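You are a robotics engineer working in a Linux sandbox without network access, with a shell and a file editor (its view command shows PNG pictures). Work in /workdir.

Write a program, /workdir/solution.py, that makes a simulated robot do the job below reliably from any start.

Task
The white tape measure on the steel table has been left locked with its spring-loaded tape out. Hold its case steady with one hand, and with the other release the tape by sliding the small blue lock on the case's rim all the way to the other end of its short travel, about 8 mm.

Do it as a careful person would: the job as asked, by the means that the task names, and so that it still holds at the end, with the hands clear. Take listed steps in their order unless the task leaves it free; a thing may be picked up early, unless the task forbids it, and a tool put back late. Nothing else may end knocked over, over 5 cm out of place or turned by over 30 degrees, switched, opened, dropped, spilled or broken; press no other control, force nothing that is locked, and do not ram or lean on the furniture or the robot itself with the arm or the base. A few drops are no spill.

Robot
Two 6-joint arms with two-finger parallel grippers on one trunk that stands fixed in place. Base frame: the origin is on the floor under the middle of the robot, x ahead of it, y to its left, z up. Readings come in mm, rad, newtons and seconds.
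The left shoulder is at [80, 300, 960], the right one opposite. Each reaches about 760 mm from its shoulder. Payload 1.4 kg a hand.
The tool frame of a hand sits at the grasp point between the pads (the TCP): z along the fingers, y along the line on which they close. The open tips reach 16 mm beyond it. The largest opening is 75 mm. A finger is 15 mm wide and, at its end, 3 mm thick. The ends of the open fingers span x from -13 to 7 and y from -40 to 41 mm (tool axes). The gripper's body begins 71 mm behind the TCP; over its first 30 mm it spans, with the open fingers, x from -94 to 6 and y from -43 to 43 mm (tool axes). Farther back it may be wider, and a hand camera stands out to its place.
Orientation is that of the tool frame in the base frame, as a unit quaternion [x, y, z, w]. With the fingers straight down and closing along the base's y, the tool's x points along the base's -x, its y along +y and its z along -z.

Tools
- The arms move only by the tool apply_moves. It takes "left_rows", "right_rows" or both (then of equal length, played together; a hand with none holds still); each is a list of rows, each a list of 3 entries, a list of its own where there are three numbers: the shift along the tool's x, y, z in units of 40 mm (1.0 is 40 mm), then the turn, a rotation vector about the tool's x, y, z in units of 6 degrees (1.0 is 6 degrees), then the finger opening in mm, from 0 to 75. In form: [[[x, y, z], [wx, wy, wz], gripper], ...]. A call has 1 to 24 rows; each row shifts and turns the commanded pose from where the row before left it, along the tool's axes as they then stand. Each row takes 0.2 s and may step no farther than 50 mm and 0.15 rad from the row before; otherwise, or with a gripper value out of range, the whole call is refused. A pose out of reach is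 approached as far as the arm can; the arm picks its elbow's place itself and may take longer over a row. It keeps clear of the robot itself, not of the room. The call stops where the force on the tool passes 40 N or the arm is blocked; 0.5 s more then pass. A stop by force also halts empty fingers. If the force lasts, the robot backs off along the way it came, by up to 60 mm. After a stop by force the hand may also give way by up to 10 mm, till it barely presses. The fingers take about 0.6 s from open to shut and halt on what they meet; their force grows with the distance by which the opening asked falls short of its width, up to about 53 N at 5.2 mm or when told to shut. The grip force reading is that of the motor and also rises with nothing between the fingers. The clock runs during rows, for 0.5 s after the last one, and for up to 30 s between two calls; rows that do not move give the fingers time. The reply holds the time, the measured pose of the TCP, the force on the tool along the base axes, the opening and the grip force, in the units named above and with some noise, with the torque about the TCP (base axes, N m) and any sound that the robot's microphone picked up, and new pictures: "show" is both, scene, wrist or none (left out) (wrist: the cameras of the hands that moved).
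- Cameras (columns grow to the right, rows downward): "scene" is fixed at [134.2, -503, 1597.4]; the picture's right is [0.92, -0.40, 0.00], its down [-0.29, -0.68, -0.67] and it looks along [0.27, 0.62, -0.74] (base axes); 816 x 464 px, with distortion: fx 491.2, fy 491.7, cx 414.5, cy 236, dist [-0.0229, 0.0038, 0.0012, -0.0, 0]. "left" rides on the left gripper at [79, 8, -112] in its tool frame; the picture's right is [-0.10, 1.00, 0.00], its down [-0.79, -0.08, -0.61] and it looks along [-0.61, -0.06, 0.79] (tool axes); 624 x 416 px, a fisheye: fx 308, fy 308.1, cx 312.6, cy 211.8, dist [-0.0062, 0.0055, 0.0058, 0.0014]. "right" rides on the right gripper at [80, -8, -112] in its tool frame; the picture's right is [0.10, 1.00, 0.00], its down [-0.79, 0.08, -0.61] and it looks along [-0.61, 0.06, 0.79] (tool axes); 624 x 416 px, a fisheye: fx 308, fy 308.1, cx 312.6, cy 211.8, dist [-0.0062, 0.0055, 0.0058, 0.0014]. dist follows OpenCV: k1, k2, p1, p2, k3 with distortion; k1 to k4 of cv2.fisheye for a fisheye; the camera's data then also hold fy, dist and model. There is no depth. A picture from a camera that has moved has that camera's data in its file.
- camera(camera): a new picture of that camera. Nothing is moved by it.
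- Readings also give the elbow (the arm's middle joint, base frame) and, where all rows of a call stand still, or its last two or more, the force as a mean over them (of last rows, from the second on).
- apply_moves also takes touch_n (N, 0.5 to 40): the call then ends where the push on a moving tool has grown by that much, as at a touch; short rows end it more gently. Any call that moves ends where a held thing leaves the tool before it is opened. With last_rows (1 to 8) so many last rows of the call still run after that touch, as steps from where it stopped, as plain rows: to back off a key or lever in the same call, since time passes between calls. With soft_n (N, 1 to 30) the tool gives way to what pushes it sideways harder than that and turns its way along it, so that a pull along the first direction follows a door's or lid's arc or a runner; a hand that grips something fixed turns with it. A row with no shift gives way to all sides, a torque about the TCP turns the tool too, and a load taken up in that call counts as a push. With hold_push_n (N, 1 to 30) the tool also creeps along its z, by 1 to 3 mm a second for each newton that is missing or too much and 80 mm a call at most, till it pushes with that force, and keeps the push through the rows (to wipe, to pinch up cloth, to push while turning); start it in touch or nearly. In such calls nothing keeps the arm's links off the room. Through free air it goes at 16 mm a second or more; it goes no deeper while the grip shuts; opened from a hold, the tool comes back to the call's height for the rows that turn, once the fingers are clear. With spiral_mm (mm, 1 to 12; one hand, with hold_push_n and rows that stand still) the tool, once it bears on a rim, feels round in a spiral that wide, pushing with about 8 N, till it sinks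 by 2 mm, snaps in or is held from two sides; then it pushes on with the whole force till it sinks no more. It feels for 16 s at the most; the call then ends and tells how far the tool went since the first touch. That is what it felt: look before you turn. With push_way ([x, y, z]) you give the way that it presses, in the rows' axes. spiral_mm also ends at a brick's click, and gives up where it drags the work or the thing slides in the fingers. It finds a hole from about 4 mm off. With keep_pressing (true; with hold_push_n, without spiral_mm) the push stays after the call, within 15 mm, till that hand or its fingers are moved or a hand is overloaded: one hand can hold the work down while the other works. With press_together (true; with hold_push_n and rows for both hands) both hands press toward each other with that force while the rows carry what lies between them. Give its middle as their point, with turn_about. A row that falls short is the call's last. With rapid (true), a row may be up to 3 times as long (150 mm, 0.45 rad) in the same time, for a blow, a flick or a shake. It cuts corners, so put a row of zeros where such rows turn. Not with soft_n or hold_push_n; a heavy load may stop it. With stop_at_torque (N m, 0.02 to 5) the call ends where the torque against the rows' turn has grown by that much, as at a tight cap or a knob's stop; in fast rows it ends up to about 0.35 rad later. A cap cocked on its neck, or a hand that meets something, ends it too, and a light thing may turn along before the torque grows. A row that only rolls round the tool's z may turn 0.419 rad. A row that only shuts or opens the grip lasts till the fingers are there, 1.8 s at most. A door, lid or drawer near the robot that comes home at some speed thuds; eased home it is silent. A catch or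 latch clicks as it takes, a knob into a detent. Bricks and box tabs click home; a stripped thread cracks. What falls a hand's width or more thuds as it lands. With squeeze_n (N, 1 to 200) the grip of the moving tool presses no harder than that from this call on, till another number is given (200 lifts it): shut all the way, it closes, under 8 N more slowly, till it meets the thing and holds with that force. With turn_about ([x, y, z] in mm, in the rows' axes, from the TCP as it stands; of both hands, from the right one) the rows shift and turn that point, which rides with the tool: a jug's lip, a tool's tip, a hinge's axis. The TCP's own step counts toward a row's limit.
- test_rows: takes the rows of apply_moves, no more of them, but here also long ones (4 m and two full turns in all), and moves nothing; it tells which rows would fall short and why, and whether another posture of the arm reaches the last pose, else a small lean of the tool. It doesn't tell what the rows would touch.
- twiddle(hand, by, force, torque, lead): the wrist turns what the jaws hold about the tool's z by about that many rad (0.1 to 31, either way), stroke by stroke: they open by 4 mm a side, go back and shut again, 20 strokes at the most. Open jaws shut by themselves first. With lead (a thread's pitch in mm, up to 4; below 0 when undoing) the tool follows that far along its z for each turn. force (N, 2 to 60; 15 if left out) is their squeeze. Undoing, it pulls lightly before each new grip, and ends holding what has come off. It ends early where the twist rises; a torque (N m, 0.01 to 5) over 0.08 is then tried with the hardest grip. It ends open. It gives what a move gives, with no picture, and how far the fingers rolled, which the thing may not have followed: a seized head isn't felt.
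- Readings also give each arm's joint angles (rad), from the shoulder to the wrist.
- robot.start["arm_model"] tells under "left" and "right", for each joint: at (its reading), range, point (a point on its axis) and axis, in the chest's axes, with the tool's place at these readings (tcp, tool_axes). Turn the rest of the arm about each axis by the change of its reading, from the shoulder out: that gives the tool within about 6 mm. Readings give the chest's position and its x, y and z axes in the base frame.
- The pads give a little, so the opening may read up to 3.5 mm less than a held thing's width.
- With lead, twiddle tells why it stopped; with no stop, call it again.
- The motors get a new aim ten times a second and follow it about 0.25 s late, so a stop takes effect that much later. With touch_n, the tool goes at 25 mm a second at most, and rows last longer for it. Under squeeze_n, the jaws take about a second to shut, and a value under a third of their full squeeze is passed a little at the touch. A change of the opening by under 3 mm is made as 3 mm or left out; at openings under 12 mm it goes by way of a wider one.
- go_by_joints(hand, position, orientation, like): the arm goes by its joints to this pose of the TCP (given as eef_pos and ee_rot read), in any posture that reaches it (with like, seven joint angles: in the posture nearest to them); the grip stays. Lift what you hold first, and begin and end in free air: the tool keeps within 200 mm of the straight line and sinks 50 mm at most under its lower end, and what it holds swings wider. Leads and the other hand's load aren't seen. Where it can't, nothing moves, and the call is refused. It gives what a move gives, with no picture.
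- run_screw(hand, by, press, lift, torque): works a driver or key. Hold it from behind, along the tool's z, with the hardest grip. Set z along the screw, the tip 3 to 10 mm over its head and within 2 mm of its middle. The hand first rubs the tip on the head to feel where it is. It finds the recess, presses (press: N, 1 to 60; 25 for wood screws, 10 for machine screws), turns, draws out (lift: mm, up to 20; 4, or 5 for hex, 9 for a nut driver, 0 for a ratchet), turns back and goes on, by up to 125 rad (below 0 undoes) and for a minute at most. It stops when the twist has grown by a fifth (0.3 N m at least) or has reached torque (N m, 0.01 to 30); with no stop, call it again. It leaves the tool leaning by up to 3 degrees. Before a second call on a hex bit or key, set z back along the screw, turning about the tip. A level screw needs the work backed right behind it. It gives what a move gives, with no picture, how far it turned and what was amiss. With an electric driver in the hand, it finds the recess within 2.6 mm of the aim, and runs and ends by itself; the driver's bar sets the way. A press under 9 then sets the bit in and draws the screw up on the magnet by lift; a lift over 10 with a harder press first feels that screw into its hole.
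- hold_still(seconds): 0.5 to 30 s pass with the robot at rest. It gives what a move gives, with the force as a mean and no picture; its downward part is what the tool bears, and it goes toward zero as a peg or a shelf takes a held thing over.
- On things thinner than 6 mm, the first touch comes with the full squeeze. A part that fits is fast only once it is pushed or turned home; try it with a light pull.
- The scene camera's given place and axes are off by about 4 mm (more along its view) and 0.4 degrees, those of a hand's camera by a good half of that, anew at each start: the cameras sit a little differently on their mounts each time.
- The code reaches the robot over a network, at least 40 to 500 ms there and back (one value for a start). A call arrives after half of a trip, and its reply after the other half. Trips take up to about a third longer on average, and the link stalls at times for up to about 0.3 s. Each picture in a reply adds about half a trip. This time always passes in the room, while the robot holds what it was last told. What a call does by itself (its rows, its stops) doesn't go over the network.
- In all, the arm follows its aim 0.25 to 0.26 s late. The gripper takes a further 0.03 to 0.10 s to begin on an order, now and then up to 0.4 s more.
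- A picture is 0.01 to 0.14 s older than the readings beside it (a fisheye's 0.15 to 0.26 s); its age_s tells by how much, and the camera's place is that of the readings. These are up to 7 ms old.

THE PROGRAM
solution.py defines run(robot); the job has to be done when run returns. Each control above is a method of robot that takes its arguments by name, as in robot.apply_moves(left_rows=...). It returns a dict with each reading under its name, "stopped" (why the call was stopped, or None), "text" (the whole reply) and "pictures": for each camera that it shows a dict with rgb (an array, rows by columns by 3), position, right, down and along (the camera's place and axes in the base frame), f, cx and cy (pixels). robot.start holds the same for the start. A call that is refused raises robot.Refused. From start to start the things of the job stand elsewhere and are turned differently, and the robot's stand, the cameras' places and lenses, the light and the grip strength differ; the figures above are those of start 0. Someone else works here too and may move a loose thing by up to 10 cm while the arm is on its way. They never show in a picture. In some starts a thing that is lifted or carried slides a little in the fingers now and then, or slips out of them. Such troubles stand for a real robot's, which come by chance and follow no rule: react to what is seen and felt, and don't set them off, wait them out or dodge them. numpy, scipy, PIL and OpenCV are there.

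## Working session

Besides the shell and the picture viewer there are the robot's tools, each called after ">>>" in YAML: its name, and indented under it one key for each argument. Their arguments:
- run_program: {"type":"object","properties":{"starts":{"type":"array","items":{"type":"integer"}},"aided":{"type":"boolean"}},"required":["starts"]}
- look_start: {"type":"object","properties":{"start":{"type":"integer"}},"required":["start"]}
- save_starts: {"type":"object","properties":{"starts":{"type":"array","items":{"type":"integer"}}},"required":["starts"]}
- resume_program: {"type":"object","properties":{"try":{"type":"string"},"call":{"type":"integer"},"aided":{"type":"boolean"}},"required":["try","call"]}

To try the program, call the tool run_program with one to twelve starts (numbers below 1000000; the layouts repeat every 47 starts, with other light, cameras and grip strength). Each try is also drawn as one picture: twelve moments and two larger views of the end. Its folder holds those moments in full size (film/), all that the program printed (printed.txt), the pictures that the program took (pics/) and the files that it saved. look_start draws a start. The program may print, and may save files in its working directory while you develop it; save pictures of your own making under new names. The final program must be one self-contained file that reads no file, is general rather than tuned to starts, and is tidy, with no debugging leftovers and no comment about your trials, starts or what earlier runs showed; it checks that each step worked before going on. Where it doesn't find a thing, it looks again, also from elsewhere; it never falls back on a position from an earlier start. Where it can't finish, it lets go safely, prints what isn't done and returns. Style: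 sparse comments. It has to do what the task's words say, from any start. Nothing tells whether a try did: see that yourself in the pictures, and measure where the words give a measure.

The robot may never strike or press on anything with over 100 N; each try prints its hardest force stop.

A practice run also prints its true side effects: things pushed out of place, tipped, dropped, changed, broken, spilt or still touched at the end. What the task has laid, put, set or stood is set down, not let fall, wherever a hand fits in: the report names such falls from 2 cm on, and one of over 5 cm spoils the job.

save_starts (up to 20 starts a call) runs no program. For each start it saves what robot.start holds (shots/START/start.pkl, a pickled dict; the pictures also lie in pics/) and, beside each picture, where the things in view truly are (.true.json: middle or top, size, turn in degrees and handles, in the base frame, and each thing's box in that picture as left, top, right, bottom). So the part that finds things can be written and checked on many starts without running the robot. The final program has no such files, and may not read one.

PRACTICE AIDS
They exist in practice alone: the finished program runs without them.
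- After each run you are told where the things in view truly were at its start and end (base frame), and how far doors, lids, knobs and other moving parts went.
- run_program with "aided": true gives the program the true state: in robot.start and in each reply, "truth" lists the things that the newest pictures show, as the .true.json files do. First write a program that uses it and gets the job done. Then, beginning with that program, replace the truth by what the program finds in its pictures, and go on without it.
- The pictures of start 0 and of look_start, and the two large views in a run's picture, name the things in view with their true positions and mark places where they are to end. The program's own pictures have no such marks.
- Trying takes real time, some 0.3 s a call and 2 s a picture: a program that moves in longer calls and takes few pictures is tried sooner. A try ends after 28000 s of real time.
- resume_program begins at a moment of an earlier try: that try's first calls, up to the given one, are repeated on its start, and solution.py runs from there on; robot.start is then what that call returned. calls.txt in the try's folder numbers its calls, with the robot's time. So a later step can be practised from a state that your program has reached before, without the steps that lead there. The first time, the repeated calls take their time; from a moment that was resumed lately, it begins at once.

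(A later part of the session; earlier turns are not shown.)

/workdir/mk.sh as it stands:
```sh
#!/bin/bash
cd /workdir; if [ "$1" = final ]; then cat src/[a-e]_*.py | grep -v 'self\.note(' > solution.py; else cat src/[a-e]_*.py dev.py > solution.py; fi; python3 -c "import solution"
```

>>> run_program:
  starts: [235,236,237,238,239,240,241,242,243,244,245,246]

```text
start 235: the program ran to its end; ended at 423 s after 305 calls; force stops 0; side effects: none; picture: runs/031_start235/film.png
truly, at the start (base frame, mm): second tape measure middle [493.0, 166.0, 885.0], turned 120.0 degrees; second tape lock slider middle [450.0, 157.0, 885.0], slid to 8.0 (shut 0.0, open 8.0); second tape hook middle [467.0, 281.0, 885.0], slid to 90.5 (shut 0.0, open 275.0)
truly, at the end (base frame, mm): second tape measure middle [493.0, 166.0, 885.0], turned 120.0 degrees; second tape lock slider middle [450.0, 157.0, 885.0], slid to 8.0 (shut 0.0, open 8.0); second tape hook middle [468.0, 280.0, 885.0], slid to 89.6 (shut 0.0, open 275.0); second fourth tape length middle [498.0, 222.0, 885.0], slid to 34.6 (shut 0.0, open 220.0)
truly, parts that move: second tape lock slider slides from 0 (shut) to 8 (open) mm: 8 at the start, 8 to 8 on the way, 8 at the end; second tape hook slides from 0 (shut) to 275 (open) mm: 90.5 at the start, 89.6 to 90.5 on the way, 89.6 at the end; second fourth tape length slides from 0 (shut) to 220 (open) mm: 35.5 at the start, 34.6 to 35.5 on the way, 34.6 at the end
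Setback: the tape measure isn't where it was.
Setback: the tape measure isn't where it was.
Setback: the tape measure isn't where it was.
Setback: the tape measure isn't where it was.
Setback: the tape measure isn't where it was.
Setback: the lock isn't between the fingers.
Not done: the lock isn't known to be at its stop; it may have 8 mm to go.

start 236: the program ran to its end; ended at 184 s after 153 calls; force stops 0; side effects: none; picture: runs/031_start236/film.png
truly, at the start (base frame, mm): second tape measure middle [561.0, -106.0, 885.0], turned -94.0 degrees; second tape lock slider middle [602.0, -123.0, 885.0], slid to 8.0 (shut 0.0, open 8.0); second tape hook middle [519.0, -216.0, 885.0], slid to 90.5 (shut 0.0, open 275.0); second fourth tape length middle [526.0, -150.0, 885.0], slid to 35.5 (shut 0.0, open 220.0)
truly, at the end (base frame, mm): second tape measure middle [562.0, -106.0, 885.0], turned -93.0 degrees; second tape lock slider middle [603.0, -114.0, 885.0], slid to 0.0 (shut 0.0, open 8.0); second tape hook middle [526.0, -126.0, 885.0], slid to -0.0 (shut 0.0, open 275.0)
truly, parts that move: second tape lock slider slides from 0 (shut) to 8 (open) mm: 8 at the start, 0 to 8 on the way, 0 at the end; second tape hook slides from 0 (shut) to 275 (open) mm: 90.5 at the start, -0 to 90.5 on the way, -0 at the end; second fourth tape length slides from 0 (shut) to 220 (open) mm: 35.5 at the start, -0 to 35.5 on the way, -0 at the end; second first tape length slides from 0 (shut) to 55 (open) mm: -0 at the start, -0 to -0 on the way, -0 at the end; second third tape length slides from 0 (shut) to 165 (open) mm: -0 at the start, -0 to -0 on the way, -0 at the end
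The lock is at the other end of its travel.

start 237: the program ran to its end; ended at 172 s after 160 calls; force stops 0; side effects: none; picture: runs/031_start237/film.png
truly, at the start (base frame, mm): second tape measure middle [556.0, 23.0, 885.0], turned -63.0 degrees; second tape hook middle [576.0, -93.0, 885.0], slid to 90.5 (shut 0.0, open 275.0); second fourth tape length middle [548.0, -33.0, 885.0], slid to 35.5 (shut 0.0, open 220.0)
truly, at the end (base frame, mm): second tape measure middle [556.0, 23.0, 885.0], turned -63.0 degrees; second tape lock slider middle [596.0, 37.0, 885.0], slid to 0.0 (shut 0.0, open 8.0); second tape hook middle [535.0, -12.0, 885.0], slid to -0.0 (shut 0.0, open 275.0)
truly, parts that move: second tape hook slides from 0 (shut) to 275 (open) mm: 90.5 at the start, -0 to 90.5 on the way, -0 at the end; second fourth tape length slides from 0 (shut) to 220 (open) mm: 35.5 at the start, -0 to 35.5 on the way, -0 at the end; second tape lock slider slides from 0 (shut) to 8 (open) mm: 8 at the start, 0 to 8 on the way, 0 at the end
The lock is at the other end of its travel.

start 238: the program ran to its end; ended at 180 s after 161 calls; force stops 0; side effects: none; picture: runs/031_start238/film.png
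truly, at the start (base frame, mm): second tape measure middle [508.0, 75.0, 885.0], turned -142.0 degrees; second tape lock slider middle [523.0, 33.0, 885.0], slid to 8.0 (shut 0.0, open 8.0); second first tape length middle [479.0, 94.0, 885.0], slid to -0.0 (shut 0.0, open 55.0); second fourth tape length middle [451.0, 72.0, 885.0], slid to 35.5 (shut 0.0, open 220.0); second tape hook middle [398.0, 32.0, 885.0], slid to 90.5 (shut 0.0, open 275.0)
truly, at the end (base frame, mm): second tape measure middle [508.0, 75.0, 885.0], turned -142.0 degrees; second tape lock slider middle [529.0, 38.0, 885.0], slid to 0.0 (shut 0.0, open 8.0); second tape hook middle [469.0, 88.0, 885.0], slid to -0.0 (shut 0.0, open 275.0)
truly, parts that move: second tape lock slider slides from 0 (shut) to 8 (open) mm: 8 at the start, -0 to 8 on the way, 0 at the end; second first tape length slides from 0 (shut) to 55 (open) mm: -0 at the start, -0 to -0 on the way, -0 at the end; second fourth tape length slides from 0 (shut) to 220 (open) mm: 35.5 at the start, -0 to 35.5 on the way, -0 at the end; second tape hook slides from 0 (shut) to 275 (open) mm: 90.5 at the start, -0 to 90.5 on the way, -0 at the end
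The lock is at the other end of its travel.

start 239: the program ran to its end; ended at 224 s after 171 calls; force stops 0; side effects: none; picture: runs/031_start239/film.png
truly, at the start (base frame, mm): second tape measure middle [547.0, 43.0, 885.0], turned 179.0 degrees; second tape lock slider middle [533.0, 1.0, 885.0], slid to 8.0 (shut 0.0, open 8.0); second tape hook middle [435.0, 79.0, 885.0], slid to 90.5 (shut 0.0, open 275.0); second fourth tape length middle [501.0, 76.0, 885.0], slid to 35.5 (shut 0.0, open 220.0); second first tape length middle [536.0, 76.0, 885.0], slid to -0.0 (shut 0.0, open 55.0)
truly, at the end (base frame, mm): second tape measure middle [548.0, 43.0, 885.0], turned -180.0 degrees; second tape lock slider middle [542.0, 1.0, 885.0], slid to 0.0 (shut 0.0, open 8.0); second tape hook middle [526.0, 78.0, 885.0], slid to -0.0 (shut 0.0, open 275.0)
truly, parts that move: second tape lock slider slides from 0 (shut) to 8 (open) mm: 8 at the start, -0 to 8 on the way, 0 at the end; second tape hook slides from 0 (shut) to 275 (open) mm: 90.5 at the start, -0 to 90.5 on the way, -0 at the end; second fourth tape length slides from 0 (shut) to 220 (open) mm: 35.5 at the start, -0 to 35.5 on the way, -0 at the end; second first tape length slides from 0 (shut) to 55 (open) mm: -0 at the start, -0 to -0 on the way, -0 at the end
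The lock is at the other end of its travel.

start 240: the program ran to its end; ended at 282 s after 254 calls; force stops 0; side effects: none; picture: runs/031_start240/film.png
truly, at the start (base frame, mm): second tape measure middle [621.0, 244.0, 885.0], turned -149.0 degrees; second tape lock slider middle [631.0, 201.0, 885.0], slid to 8.0 (shut 0.0, open 8.0); second tape hook middle [507.0, 215.0, 885.0], slid to 90.5 (shut 0.0, open 275.0); second fourth tape length middle [564.0, 248.0, 885.0], slid to 35.5 (shut 0.0, open 220.0)
truly, at the end (base frame, mm): second tape measure middle [615.0, 216.0, 885.0], turned -152.0 degrees; second tape lock slider middle [629.0, 176.0, 885.0], slid to 0.0 (shut 0.0, open 8.0); second tape hook middle [579.0, 237.0, 885.0], slid to -0.0 (shut 0.0, open 275.0)
truly, parts that move: second tape lock slider slides from 0 (shut) to 8 (open) mm: 8 at the start, -0 to 8 on the way, 0 at the end; second tape hook slides from 0 (shut) to 275 (open) mm: 90.5 at the start, -0 to 90.5 on the way, -0 at the end; second fourth tape length slides from 0 (shut) to 220 (open) mm: 35.5 at the start, -0 to 35.5 on the way, -0 at the end; second third tape length slides from 0 (shut) to 165 (open) mm: -0 at the start, -0 to -0 on the way, -0 at the end; second first tape length slides from 0 (shut) to 55 (open) mm: -0 at the start, -0 to -0 on the way, -0 at the end
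The lock is at the other end of its travel.

start 241: the program ran to its end; ended at 369 s after 296 calls; force stops 0; side effects: none; picture: runs/031_start241/film.png
truly, at the start (base frame, mm): second tape measure middle [627.0, -58.0, 885.0], turned 6.0 degrees; second tape lock slider middle [637.0, -15.0, 885.0], slid to 8.0 (shut 0.0, open 8.0); second fourth tape length middle [677.0, -85.0, 885.0], slid to 35.5 (shut 0.0, open 220.0); second tape hook middle [743.0, -81.0, 885.0], slid to 90.5 (shut 0.0, open 275.0)
truly, at the end (base frame, mm): second tape measure middle [631.0, -65.0, 885.0], turned -4.0 degrees; second tape lock slider middle [640.0, -24.0, 885.0], slid to 0.0 (shut 0.0, open 8.0); second tape hook middle [651.0, -101.0, 885.0], slid to -0.0 (shut 0.0, open 275.0)
truly, parts that move: second tape lock slider slides from 0 (shut) to 8 (open) mm: 8 at the start, -0 to 8 on the way, 0 at the end; second fourth tape length slides from 0 (shut) to 220 (open) mm: 35.5 at the start, -0 to 35.5 on the way, -0 at the end; second tape hook slides from 0 (shut) to 275 (open) mm: 90.5 at the start, -0 to 90.5 on the way, -0 at the end
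Setback: the left arm was held up: stopped in row 4 (left hand): the held thing left the tool; the commanded pose is now the measured one.
The lock is at the other end of its travel.

start 242: the program ran to its end; ended at 259 s after 238 calls; force stops 0; side effects: none; picture: runs/031_start242/film.png
truly, at the start (base frame, mm): second tape measure middle [621.0, 186.0, 885.0], turned -67.0 degrees; second fourth tape length middle [609.0, 131.0, 885.0], slid to 35.5 (shut 0.0, open 220.0); second tape hook middle [632.0, 69.0, 885.0], slid to 90.5 (shut 0.0, open 275.0)
truly, at the end (base frame, mm): second tape measure middle [596.0, 163.0, 885.0], turned -53.0 degrees; second tape lock slider middle [633.0, 183.0, 885.0], slid to 0.0 (shut 0.0, open 8.0); second tape hook middle [582.0, 124.0, 885.0], slid to -0.0 (shut 0.0, open 275.0)
truly, parts that move: second fourth tape length slides from 0 (shut) to 220 (open) mm: 35.5 at the start, -0 to 35.5 on the way, -0 at the end; second tape hook slides from 0 (shut) to 275 (open) mm: 90.5 at the start, -0 to 90.5 on the way, -0 at the end; second tape lock slider slides from 0 (shut) to 8 (open) mm: 0 at the start, 0 to 0 on the way, 0 at the end
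The lock is at the other end of its travel.

start 243: the program ran to its end; ended at 163 s after 165 calls; force stops 0; side effects: none; picture: runs/031_start243/film.png
truly, at the start (base frame, mm): second tape measure middle [518.0, 9.0, 885.0], turned -148.0 degrees; second tape lock slider middle [528.0, -34.0, 885.0], slid to 8.0 (shut 0.0, open 8.0); second tape hook middle [404.0, -21.0, 885.0], slid to 90.5 (shut 0.0, open 275.0); second first tape length middle [491.0, 31.0, 885.0], slid to -0.0 (shut 0.0, open 55.0); second fourth tape length middle [461.0, 12.0, 885.0], slid to 35.5 (shut 0.0, open 220.0)
truly, at the end (base frame, mm): second tape measure middle [518.0, 9.0, 885.0], turned -148.0 degrees; second tape lock slider middle [535.0, -30.0, 885.0], slid to 0.0 (shut 0.0, open 8.0); second tape hook middle [481.0, 26.0, 885.0], slid to -0.0 (shut 0.0, open 275.0)
truly, parts that move: second tape lock slider slides from 0 (shut) to 8 (open) mm: 8 at the start, 0 to 8 on the way, 0 at the end; second tape hook slides from 0 (shut) to 275 (open) mm: 90.5 at the start, -0 to 90.5 on the way, -0 at the end; second first tape length slides from 0 (shut) to 55 (open) mm: -0 at the start, -0 to -0 on the way, -0 at the end; second fourth tape length slides from 0 (shut) to 220 (open) mm: 35.5 at the start, -0 to 35.5 on the way, -0 at the end
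The lock is at the other end of its travel.

start 244: the program ran to its end; ended at 201 s after 154 calls; force stops 0; side effects: none; picture: runs/031_start244/film.png
truly, at the start (base frame, mm): second tape measure middle [609.0, 33.0, 885.0], turned -105.0 degrees; second tape lock slider middle [646.0, 8.0, 885.0], slid to 8.0 (shut 0.0, open 8.0); second tape hook middle [546.0, -67.0, 885.0], slid to 90.5 (shut 0.0, open 275.0); second fourth tape length middle [565.0, -3.0, 885.0], slid to 35.5 (shut 0.0, open 220.0)
truly, at the end (base frame, mm): second tape measure middle [610.0, 33.0, 885.0], turned -104.0 degrees; second tape lock slider middle [649.0, 17.0, 885.0], slid to 0.0 (shut 0.0, open 8.0); second tape hook middle [571.0, 20.0, 885.0], slid to -0.0 (shut 0.0, open 275.0)
truly, parts that move: second tape lock slider slides from 0 (shut) to 8 (open) mm: 8 at the start, 0 to 8 on the way, 0 at the end; second tape hook slides from 0 (shut) to 275 (open) mm: 90.5 at the start, -0 to 90.5 on the way, -0 at the end; second fourth tape length slides from 0 (shut) to 220 (open) mm: 35.5 at the start, -0 to 35.5 on the way, -0 at the end; second third tape length slides from 0 (shut) to 165 (open) mm: -0 at the start, -0 to -0 on the way, -0 at the end; second first tape length slides from 0 (shut) to 55 (open) mm: -0 at the start, -0 to -0 on the way, -0 at the end
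The lock is at the other end of its travel.

start 245: the program ran to its end; ended at 191 s after 162 calls; force stops 0; side effects: none; picture: runs/031_start245/film.png
truly, at the start (base frame, mm): second tape measure middle [610.0, 63.0, 885.0], turned -165.0 degrees; second tape lock slider middle [607.0, 19.0, 885.0], slid to 8.0 (shut 0.0, open 8.0); second tape hook middle [492.0, 68.0, 885.0], slid to 90.5 (shut 0.0, open 275.0); second fourth tape length middle [557.0, 82.0, 885.0], slid to 35.5 (shut 0.0, open 220.0)
truly, at the end (base frame, mm): second tape measure middle [610.0, 63.0, 885.0], turned -165.0 degrees; second tape lock slider middle [615.0, 21.0, 885.0], slid to 0.0 (shut 0.0, open 8.0); second tape hook middle [580.0, 91.0, 885.0], slid to -0.0 (shut 0.0, open 275.0)
truly, parts that move: second tape lock slider slides from 0 (shut) to 8 (open) mm: 8 at the start, -0 to 8 on the way, 0 at the end; second tape hook slides from 0 (shut) to 275 (open) mm: 90.5 at the start, -0 to 90.5 on the way, -0 at the end; second fourth tape length slides from 0 (shut) to 220 (open) mm: 35.5 at the start, -0 to 35.5 on the way, -0 at the end; second first tape length slides from 0 (shut) to 55 (open) mm: -0 at the start, -0 to -0 on the way, -0 at the end
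The lock is at the other end of its travel.

start 246: the program ran to its end; ended at 184 s after 184 calls; force stops 0; side effects: none; picture: runs/031_start246/film.png
truly, at the start (base frame, mm): second tape measure middle [523.0, -38.0, 885.0], turned 137.0 degrees; second tape lock slider middle [484.0, -59.0, 885.0], slid to 8.0 (shut 0.0, open 8.0); second tape hook middle [464.0, 64.0, 885.0], slid to 90.5 (shut 0.0, open 275.0); second fourth tape length middle [511.0, 17.0, 885.0], slid to 35.5 (shut 0.0, open 220.0)
truly, at the end (base frame, mm): second tape measure middle [523.0, -38.0, 885.0], turned 138.0 degrees; second tape lock slider middle [490.0, -65.0, 885.0], slid to 0.0 (shut 0.0, open 8.0); second tape hook middle [530.0, 2.0, 885.0], slid to -0.0 (shut 0.0, open 275.0)
truly, parts that move: second tape lock slider slides from 0 (shut) to 8 (open) mm: 8 at the start, -0 to 8 on the way, 0 at the end; second tape hook slides from 0 (shut) to 275 (open) mm: 90.5 at the start, -0 to 90.5 on the way, -0 at the end; second fourth tape length slides from 0 (shut) to 220 (open) mm: 35.5 at the start, -0 to 35.5 on the way, -0 at the end; second first tape length slides from 0 (shut) to 55 (open) mm: -0 at the start, -0 to -0 on the way, -0 at the end; second third tape length slides from 0 (shut) to 165 (open) mm: -0 at the start, -0 to -0 on the way, -0 at the end
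The lock is at the other end of its travel.
```

View /workdir/runs/031_start235/film.png

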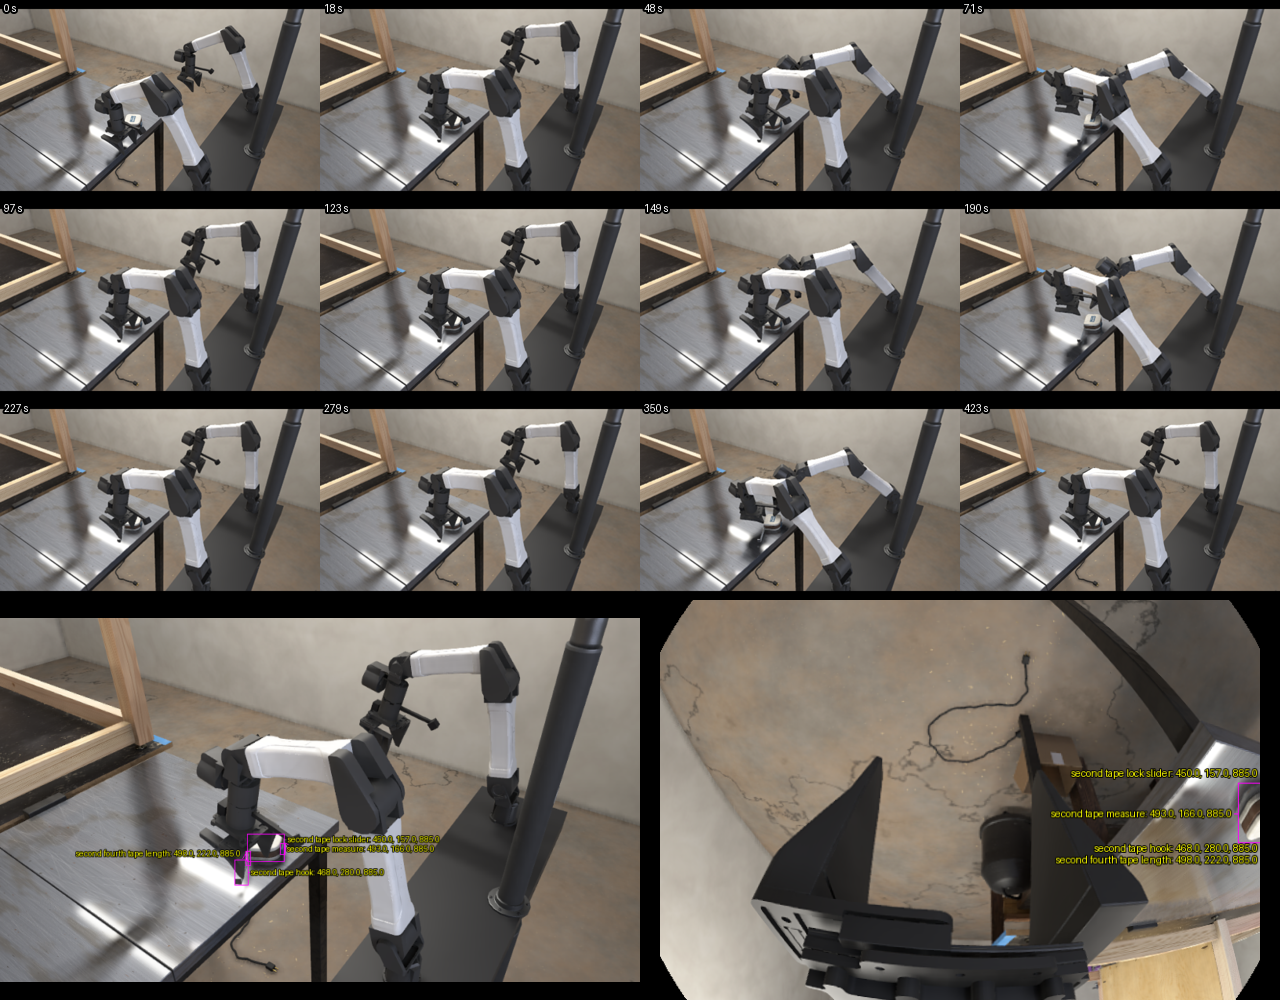

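```bash
cd /workdir; ls runs/031_start235 runs/031_start235/pics | head -120; cat dev.py; cat ov2.py; cat lg.sh sl.sh; cut -c1-150 runs/031_start235/calls.txt | grep -v test_rows | head -100
```

```text
runs/031_start235:
calls.txt
film
film.png
pics
printed.txt
solution.py

runs/031_start235/pics:
000_left.json
000_left.png
000_right.json
000_right.png
000_scene.json
000_scene.png
006_left.json
006_left.png
012_right.json
012_right.png
013_scene.json
013_scene.png
017_left.json
017_left.png
021_left.json
021_left.png
027_right.json
027_right.png
030_right.json
030_right.png
037_right.json
037_right.png
040_right.json
040_right.png
044_right.json
044_right.png
047_right.json
047_right.png
053_right.json
053_right.png
056_right.json
056_right.png
060_right.json
060_right.png
063_left.json
063_left.png
064_left.json
064_left.png
075_left.json
075_left.png
081_right.json
081_right.png
082_scene.json
082_scene.png
089_left.json
089_left.png
090_left.json
090_left.png
098_left.json
098_left.png
104_right.json
104_right.png
105_scene.json
105_scene.png
109_left.json
109_left.png
112_left.json
112_left.png
118_right.json
118_right.png
122_right.json
122_right.png
128_right.json
128_right.png
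131_right.json
131_right.png
134_right.json
134_right.png
138_right.json
138_right.png
141_right.json
141_right.png
146_right.json
146_right.png
150_right.json
150_right.png
153_right.json
153_right.png
156_left.json
156_left.png
157_left.json
157_left.png
167_left.json
167_left.png
173_right.json
173_right.png
174_scene.json
174_scene.png
180_left.json
180_left.png
181_left.json
181_left.png
189_left.json
189_left.png
194_right.json
194_right.png
195_scene.json
195_scene.png
201_left.json
201_left.png
202_left.json
202_left.png
209_left.json
209_left.png
215_right.json
215_right.png
218_left.json
218_left.png
224_left.json
224_left.png
227_left.json


import pickle, json, builtins
_out = open('log.txt', 'w'); BRIEF = []
def print(*a):
    builtins.print(*a, file=_out); _out.flush()
    if str(a[0]).startswith(('Setback', 'Not done', 'The lock')): BRIEF.append(str(a[0])[:48].replace('Setback: ', '!'))
np.set_printoptions(precision=2, suppress=True, linewidth=220)
LOG = []
STATE = dict(truth=None, t=0, force={})
class Spy:
    def __init__(s, robot): s.robot = robot; s.start = robot.start; s.Refused = robot.Refused
    def __getattr__(s, name):
        def call(**kw):
            r = getattr(s.robot, name)(**kw)
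            if r.get('truth'): STATE['truth'] = r['truth']
            if 't' in r: STATE['t'] = r['t']
            for h in SIDE:
                if h + '_contact_force' in r: STATE['force'][h] = np.array(r[h + '_contact_force'])
            STATE['blocked'] = 'blocked' in (r.get('stopped') or '')
            if r.get('stopped'): print('  stopped:', r['stopped']); BRIEF.append('STOP(%s)' % r['stopped'].split(': ')[1][:16])
            if name == 'test_rows':
                if 'every row' not in r['text']: print('  test>', r['text'][:300])
            elif name != 'camera':
                for l in r['text'].split('\n'):
                    if not l.startswith(('t:', 'left_', 'right_', 'chest', 'left joints', 'right joints', 'stops so far')): print('  >', l[:200])
            return r
        return call
def _truth():
    return ' '.join(f"{x['centre'][:2]} {x['yaw']}" if 'yaw' in x else f"lock {x['now']}" for x in STATE['truth'] or [] if x['name'].endswith('measure') or 'lock' in x['name'])
_view = Arm.view
def view(s):
    s.seen = _view(s); FITS.clear(); return s.seen
Arm.view = view
FITS = []
_fit_case = fit_case
def fit_case(*a, **k):
    FITS.append(_fit_case(*a, **k)); return FITS[-1]
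_look = Arm.look
def look(s, *a, **k):
    prior = s.case; ok = False; left = None
    try:
        left = _look(s, *a, **k); ok = True
        return left
    finally:
        f = max(FITS, key=lambda f: f.edges + f.label)
        import sys
        tag = sys._getframe(1).f_code.co_name
        if tag == 'reach': tag = sys._getframe(2).f_code.co_name
        print(len(LOG), '%.0fs' % STATE['t'], s.hand[0], tag, 'ok' if ok else 'FAIL', f.edges, f.label, 'case', f.p.round(1), '%.1f' % np.degrees(yaw_of(f.R)), 'tilt', np.degrees(f.R[:2, 2]).round(1), 'tip', s.on_case(TIP).round(1), 'F', (s.case.R.T @ STATE['force'].get(s.hand, UP)).round(0), 'L', left, '|', _truth())
        v = s.seen
        if tag == 'see_lock': BRIEF.append(f'L={left}')
        LOG.append(dict(tag=tag, hand=s.hand, ok=ok, lens=v.lens, eye=v.eye, axes=v.axes, fit=(f.p, f.R), prior=(prior.p, prior.R), p=s.p, R=s.R, width=s.width, truth=STATE['truth']))
Arm.look = look
MOVES = []
_settle = Arm.settle
def settle(s, q, *a, **k):
    q0, c0 = s.q, s.aimed()
    _settle(s, q, *a, **k)
    MOVES.append((s.hand, q0, c0, q, s.aimed(), s.q, s.sag))
Arm.settle = settle
PUSHES = []
_push = Arm.push
def push(s, q, point, force):
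    p0, R0, q0 = s.p, s.R, s.q; STATE['aim'] = None; ok = False
    try:
        f = _push(s, q, point, force); ok = True
        return f
    finally:
        a = STATE['aim']; c = inverse(s.hand, *a)[0][0]
        PUSHES.append(dict(ok=ok, hand=s.hand, force=force, lag0=np.linalg.norm(a[0] - p0), lag=np.linalg.norm(a[0] - s.p), rot0=angle_between(a[1], R0), dq=c - q0, F=STATE['force'][s.hand], blocked=STATE['blocked']))
Arm.push = push
_rows_to = Arm.rows_to
def rows_to(s, *a):
    for r in _rows_to(s, *a):
        STATE['aim'] = r[1]; yield r
Arm.rows_to = rows_to
def note(s, **kw):
    if 'inward' in kw: STATE['draw'] = kw; return
    if 'gone' in kw: kw = {**kw, **STATE['draw']}
    if 'nudge' in kw: BRIEF.append('NUDGE')
    if 'press' in kw: STATE['N'] = kw['press']
    if 'expected' in kw: BRIEF.append('N%.0f looks %d miss %s w%.0f/%.0f:' % (STATE['N'], len(LOG), kw['miss'].round(1).tolist(), kw['width'], kw['expected']))
    if 'gone' in kw and (kw['gone'] > .8 or kw['force'] > 14): BRIEF.append('%d>%.1f' % (kw['force'], kw['gone']))
    for k, v in kw.items():
        if isinstance(v, SimpleNamespace): print('   ', k, v.hand, {a: np.round(b, 2).tolist() for a, b in vars(v).items() if a not in ('hand', 'R')}, 'z', v.R[:, 2], 'x', v.R[:, 0])
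    print('      ', *[f'{k}={np.round(v, 1) if not isinstance(v, str) else v}' for k, v in kw.items() if not isinstance(v, SimpleNamespace)])
Job.note = note
_init = Job.__init__
def init(s, robot):
    _init(s, robot); STATE['job'] = s
Job.__init__ = init
_run = run
def run(robot):
    try: _run(Spy(robot))
    finally:
        for a in STATE['job'].arms.values(): print('mount', a.hand, [(e.round(1).tolist(), round(float(s), 2)) for e, s in a.mounts])
        builtins.print(' '.join(BRIEF))
        pickle.dump(LOG, open('log.pkl', 'wb')); pickle.dump(MOVES, open('moves.pkl', 'wb')); pickle.dump(PUSHES, open('pushes.pkl', 'wb'))
_withdraw = Job.withdraw
def withdraw(s):
    try: _withdraw(s)
    except Exception as e:
        print('Setback: (withdraw) %s' % e); raise
Job.withdraw = withdraw
ATTEMPTS = 3
# ov2.py RUN:id ... : crops with fit overlay
import pickle,sys
from PIL import Image, ImageDraw
for f in ('a_geo','b_vis'): exec(open(f'src/{f}.py').read())
ids=[a.split(':') for a in sys.argv[1:]]; W=min(3,len(ids)); S=500
im=Image.new('RGB',(W*S,S*((len(ids)+W-1)//W)))
for k,(r,i) in enumerate(ids):
    e=pickle.load(open(f'runs/{r}/log.pkl','rb'))[int(i)]; v=View(e['lens']); v.eye,v.axes=e['eye'],e['axes']
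    p,R=e['fit'] if e['ok'] or 'look' in e['tag'] else e['prior']
    c=v.pixel(p+R@[0,8,8]); h=min(200,308*70/np.linalg.norm(v.eye-p))
    t=Image.fromarray(e['lens']['rgb']).transform((S,S),Image.EXTENT,(c[0]-h+.5,c[1]-h+.5,c[0]+h+.5,c[1]+h+.5),Image.BICUBIC); d=ImageDraw.Draw(t)
    pts,_,_,_,shows=placed_edges(v,p,R)
    for u in ((v.pixel(pts)-c+h)*S/2/h)[shows]: d.ellipse((u[0]-1,u[1]-1,u[0]+1,u[1]+1),fill=(255,0,0))
    d.text((4,4),f"{r} {i} {e['hand']} {e['tag']}",fill=(255,0,0))
    im.paste(t,(k%W*S,k//W*S))
im.save('view/sheet.png')
#!/bin/bash
# lg.sh RUN from to : compact log
python3 - "$@" <<'P'
import sys,re
L=open(f'/workdir/runs/{sys.argv[1]}/log.txt').read().split('\n'); a,b=int(sys.argv[2]),int(sys.argv[3]); cur=0; out=[]
for l in L:
    m=re.match(r'(\d+) \d+s ',l)
    if m: cur=int(m[1])
    if not a<=cur<=b or not l.strip() or l.startswith(('mount','  stopped')): continue
    l=re.sub(r'\[\s+','[',re.sub(r'\s+',' ',l)).replace("'","").replace(' L None','').replace(' left=None','').replace('. ',' ').replace('.]',']')
    if m: out.append(re.sub(r'^(\d+) \d+s',r'\1',l).replace(' ok','').replace('case ',''))
    elif out and re.match(r' (force|miss|press|left|room)',l): out[-1]+=' ##'+re.sub(r' (off|shift)=\[.*?\]','',l)
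    else: out.append(l[:260])
print('\n'.join(out))
P
#!/bin/bash
# slide steps of a run, compactly
python3 - "$1" <<'P'
import sys,re
L=open(f'/workdir/runs/{sys.argv[1]}/log.txt').read().split('\n'); sq=lambda l: re.sub(r'\[\s+','[',re.sub(r'\s+',' ',l)).replace("'","").replace('. ',' ').replace('.]',']').replace('.0 ',' ')
for a,b in zip(L,L[1:]):
    m=re.match(r'(\d+) .* slide \w+ (\d+) .*tip (\[.*?\]) F.*\| \[(.*?)\] (\S+) lock (\S+)',a)
    if m: print(sq(f"{m[1]} tip{m[3]} yaw {m[5]} lock {m[6]} "+re.sub(r' (off|shift)=\[.*?\]','',b).replace('force=','F').replace('weight=','W').replace('width=','w')))
    elif re.match(r'\s+(hold|slide) ',a) and ('foot' in a or 'pinch' in b): print(sq(re.sub(r"'p': \[.*?\], ",'',a)))
    elif re.match(r'Setback|\s+(cost|after)=',a): print(sq(a)[:90])
P
2 3.1 s apply_moves
4 5.8 s apply_moves
5 6.0 s camera
7 9.0 s apply_moves
9 11.7 s apply_moves
10 11.8 s camera
11 12.2 s camera
13 20.9 s apply_moves
14 21.0 s camera
16 25.2 s apply_moves
17 25.3 s camera
19 28.9 s apply_moves
21 33.7 s apply_moves
22 33.8 s camera
24 37.7 s apply_moves
25 37.8 s camera
27 44.8 s apply_moves
29 47.6 s apply_moves
30 47.7 s camera
32 51.8 s apply_moves
33 51.9 s camera
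35 54.8 s apply_moves
36 54.9 s camera
38 58.1 s apply_moves
39 58.2 s camera
41 61.3 s apply_moves
43 62.8 s apply_moves
44 62.9 s camera
46 64.9 s apply_moves
47 65.0 s camera
49 66.4 s apply_moves
50 66.5 s camera
52 69.8 s apply_moves
53 69.9 s camera
54 70.5 s camera
56 73.6 s apply_moves
58 76.2 s apply_moves
60 79.2 s apply_moves
62 82.0 s apply_moves
63 82.0 s camera
65 87.1 s apply_moves
67 90.4 s apply_moves
68 90.5 s camera
69 90.9 s camera
71 102.5 s apply_moves
73 104.4 s apply_moves
74 104.5 s camera
75 105.5 s camera
77 112.4 s apply_moves
79 114.3 s apply_moves
81 117.1 s apply_moves
82 117.2 s camera
84 120.2 s apply_moves
86 122.9 s apply_moves
87 123.0 s camera
88 123.4 s camera
90 132.3 s apply_moves
91 132.4 s camera
93 136.5 s apply_moves
94 136.6 s camera
96 140.1 s apply_moves
98 144.9 s apply_moves
99 145.0 s camera
101 149.0 s apply_moves
102 149.1 s camera
104 155.9 s apply_moves
106 158.6 s apply_moves
107 158.7 s camera
109 162.1 s apply_moves
110 162.2 s camera
112 165.0 s apply_moves
113 165.2 s camera
115 168.4 s apply_moves
116 168.5 s camera
118 171.8 s apply_moves
119 171.9 s camera
121 175.0 s apply_moves
123 176.5 s apply_moves
124 176.6 s camera
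126 178.4 s apply_moves
127 178.5 s camera
129 180.0 s apply_moves
130 180.1 s camera
132 183.2 s apply_moves
133 183.3 s camera
134 184.1 s camera
136 187.2 s apply_moves
138 189.8 s apply_moves
140 192.7 s apply_moves
142 195.5 s apply_moves
143 195.6 s camera
145 200.6 s apply_moves
147 203.8 s apply_moves
148 203.9 s camera
149 204.3 s camera
151 215.6 s apply_moves
153 217.5 s apply_moves
154 217.6 s camera
155 218.4 s camera
157 225.3 s apply_moves
```

```bash
cd /workdir; cp solution.py final_v1.py; ./mk.sh; python3 - <<'EOF'
from PIL import Image
names=['000_left','006_left','017_left','021_left','063_left','064_left']
im=Image.new('RGB',(624*2,416*3))
for i,n in enumerate(names): im.paste(Image.open(f'runs/031_start235/pics/{n}.png'),(i%2*624,i//2*416))
im.save('view/sheet.png')
EOF
```

```text
(no output)
```

View /workdir/view/sheet.png

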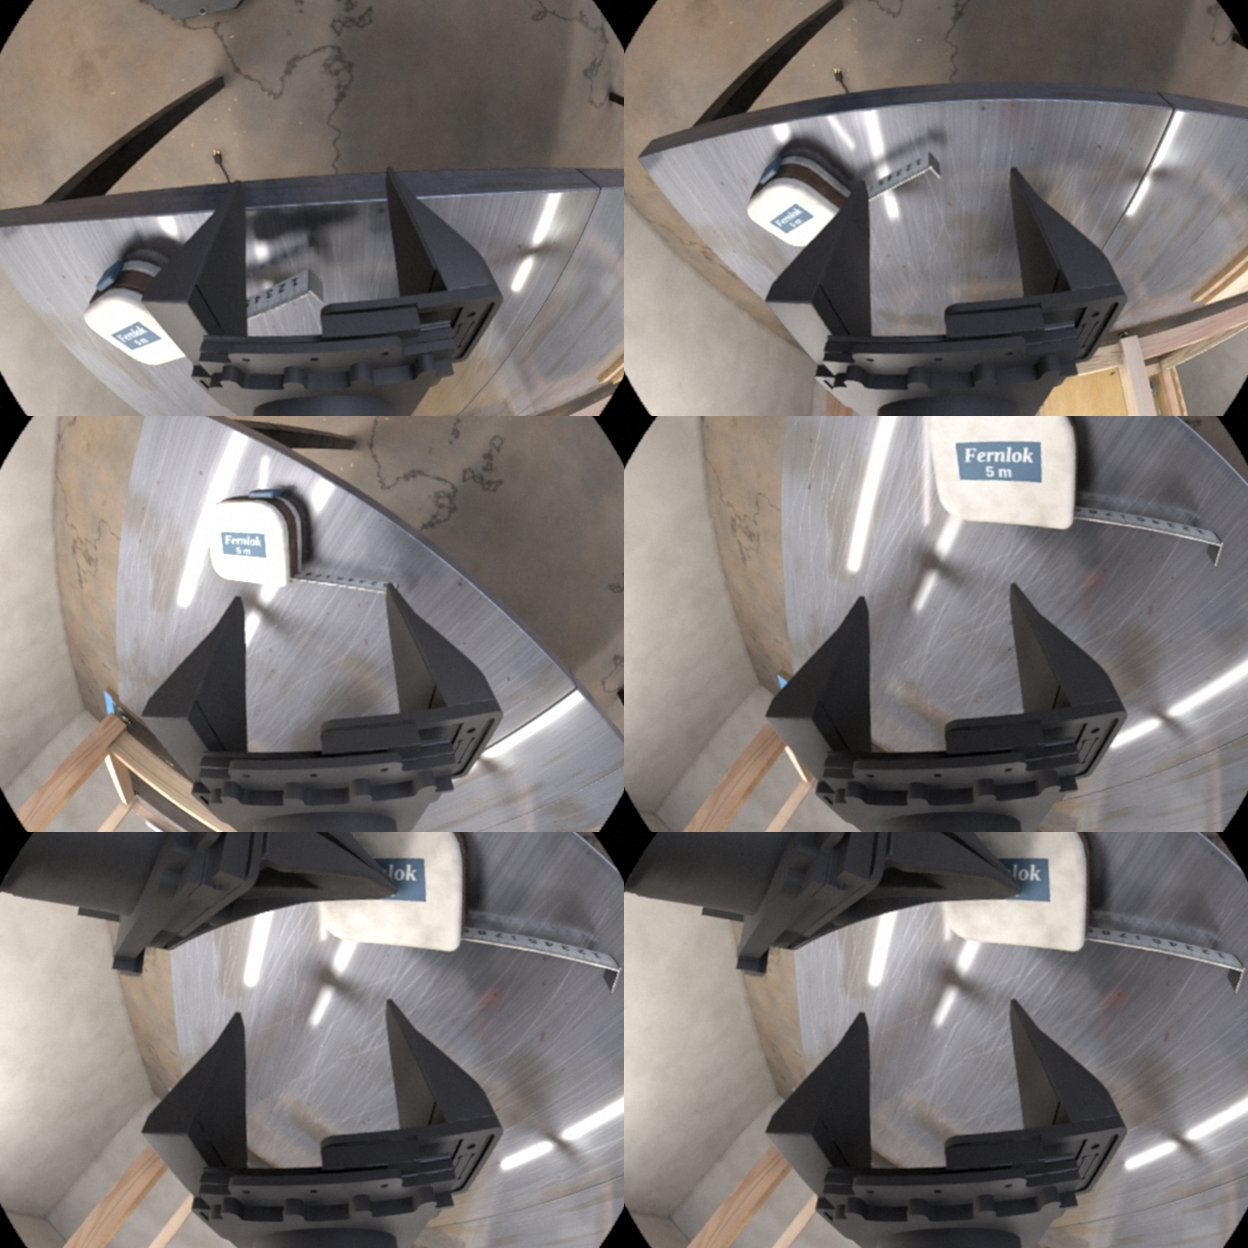

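>>> run_program:
  starts: [235,241]
  aided: true

```text
start 235: the program ran to its end; ended at 178 s after 132 calls; force stops 0; side effects: none; picture: runs/032_start235/film.png
truly, at the start (base frame, mm): second tape measure middle [493.0, 166.0, 885.0], turned 120.0 degrees; second tape lock slider middle [450.0, 157.0, 885.0], slid to 8.0 (shut 0.0, open 8.0); second tape hook middle [467.0, 281.0, 885.0], slid to 90.5 (shut 0.0, open 275.0)
truly, at the end (base frame, mm): second tape measure middle [493.0, 166.0, 885.0], turned 120.0 degrees; second tape lock slider middle [450.0, 158.0, 885.0], slid to 8.0 (shut 0.0, open 8.0); second fourth tape length middle [498.0, 222.0, 885.0], slid to 35.2 (shut 0.0, open 220.0); second tape hook middle [467.0, 281.0, 885.0], slid to 90.2 (shut 0.0, open 275.0)
truly, parts that move: second tape lock slider slides from 0 (shut) to 8 (open) mm: 8 at the start, 8 to 8 on the way, 8 at the end; second tape hook slides from 0 (shut) to 275 (open) mm: 90.5 at the start, 90.2 to 90.5 on the way, 90.2 at the end; second fourth tape length slides from 0 (shut) to 220 (open) mm: 35.5 at the start, 35.2 to 35.5 on the way, 35.2 at the end
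!the tape measure isn't where it was. !the tape measure isn't where it was. !the tape measure isn't where it was. Not done: the lock isn't known to be at its stop

start 241: the program ran to its end; ended at 364 s after 291 calls; force stops 0; side effects: none; picture: runs/032_start241/film.png
truly, at the start (base frame, mm): second tape measure middle [627.0, -58.0, 885.0], turned 6.0 degrees; second tape lock slider middle [637.0, -15.0, 885.0], slid to 8.0 (shut 0.0, open 8.0); second fourth tape length middle [677.0, -85.0, 885.0], slid to 35.5 (shut 0.0, open 220.0); second tape hook middle [743.0, -81.0, 885.0], slid to 90.5 (shut 0.0, open 275.0)
truly, at the end (base frame, mm): second tape measure middle [631.0, -64.0, 885.0], turned -2.0 degrees; second tape lock slider middle [638.0, -22.0, 885.0], slid to 0.0 (shut 0.0, open 8.0); second tape hook middle [651.0, -99.0, 885.0], slid to -0.0 (shut 0.0, open 275.0)
truly, parts that move: second tape lock slider slides from 0 (shut) to 8 (open) mm: 8 at the start, -0 to 8 on the way, 0 at the end; second fourth tape length slides from 0 (shut) to 220 (open) mm: 35.5 at the start, -0 to 35.5 on the way, -0 at the end; second tape hook slides from 0 (shut) to 275 (open) mm: 90.5 at the start, -0 to 90.5 on the way, -0 at the end
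N9 looks 18 miss [0.2, 0.5, 2.3] w26/28: STOP(the held thing l) !the left arm was held up: stopped in ro L=8.0 N13 looks 40 miss [0.6, 0.6, -2.7] w29/28: 8>3.6 8>5.3 8>6.7 8>8.0 8>8.0 9>8.0 L=0.25 The lock is at the other end of its travel.
```

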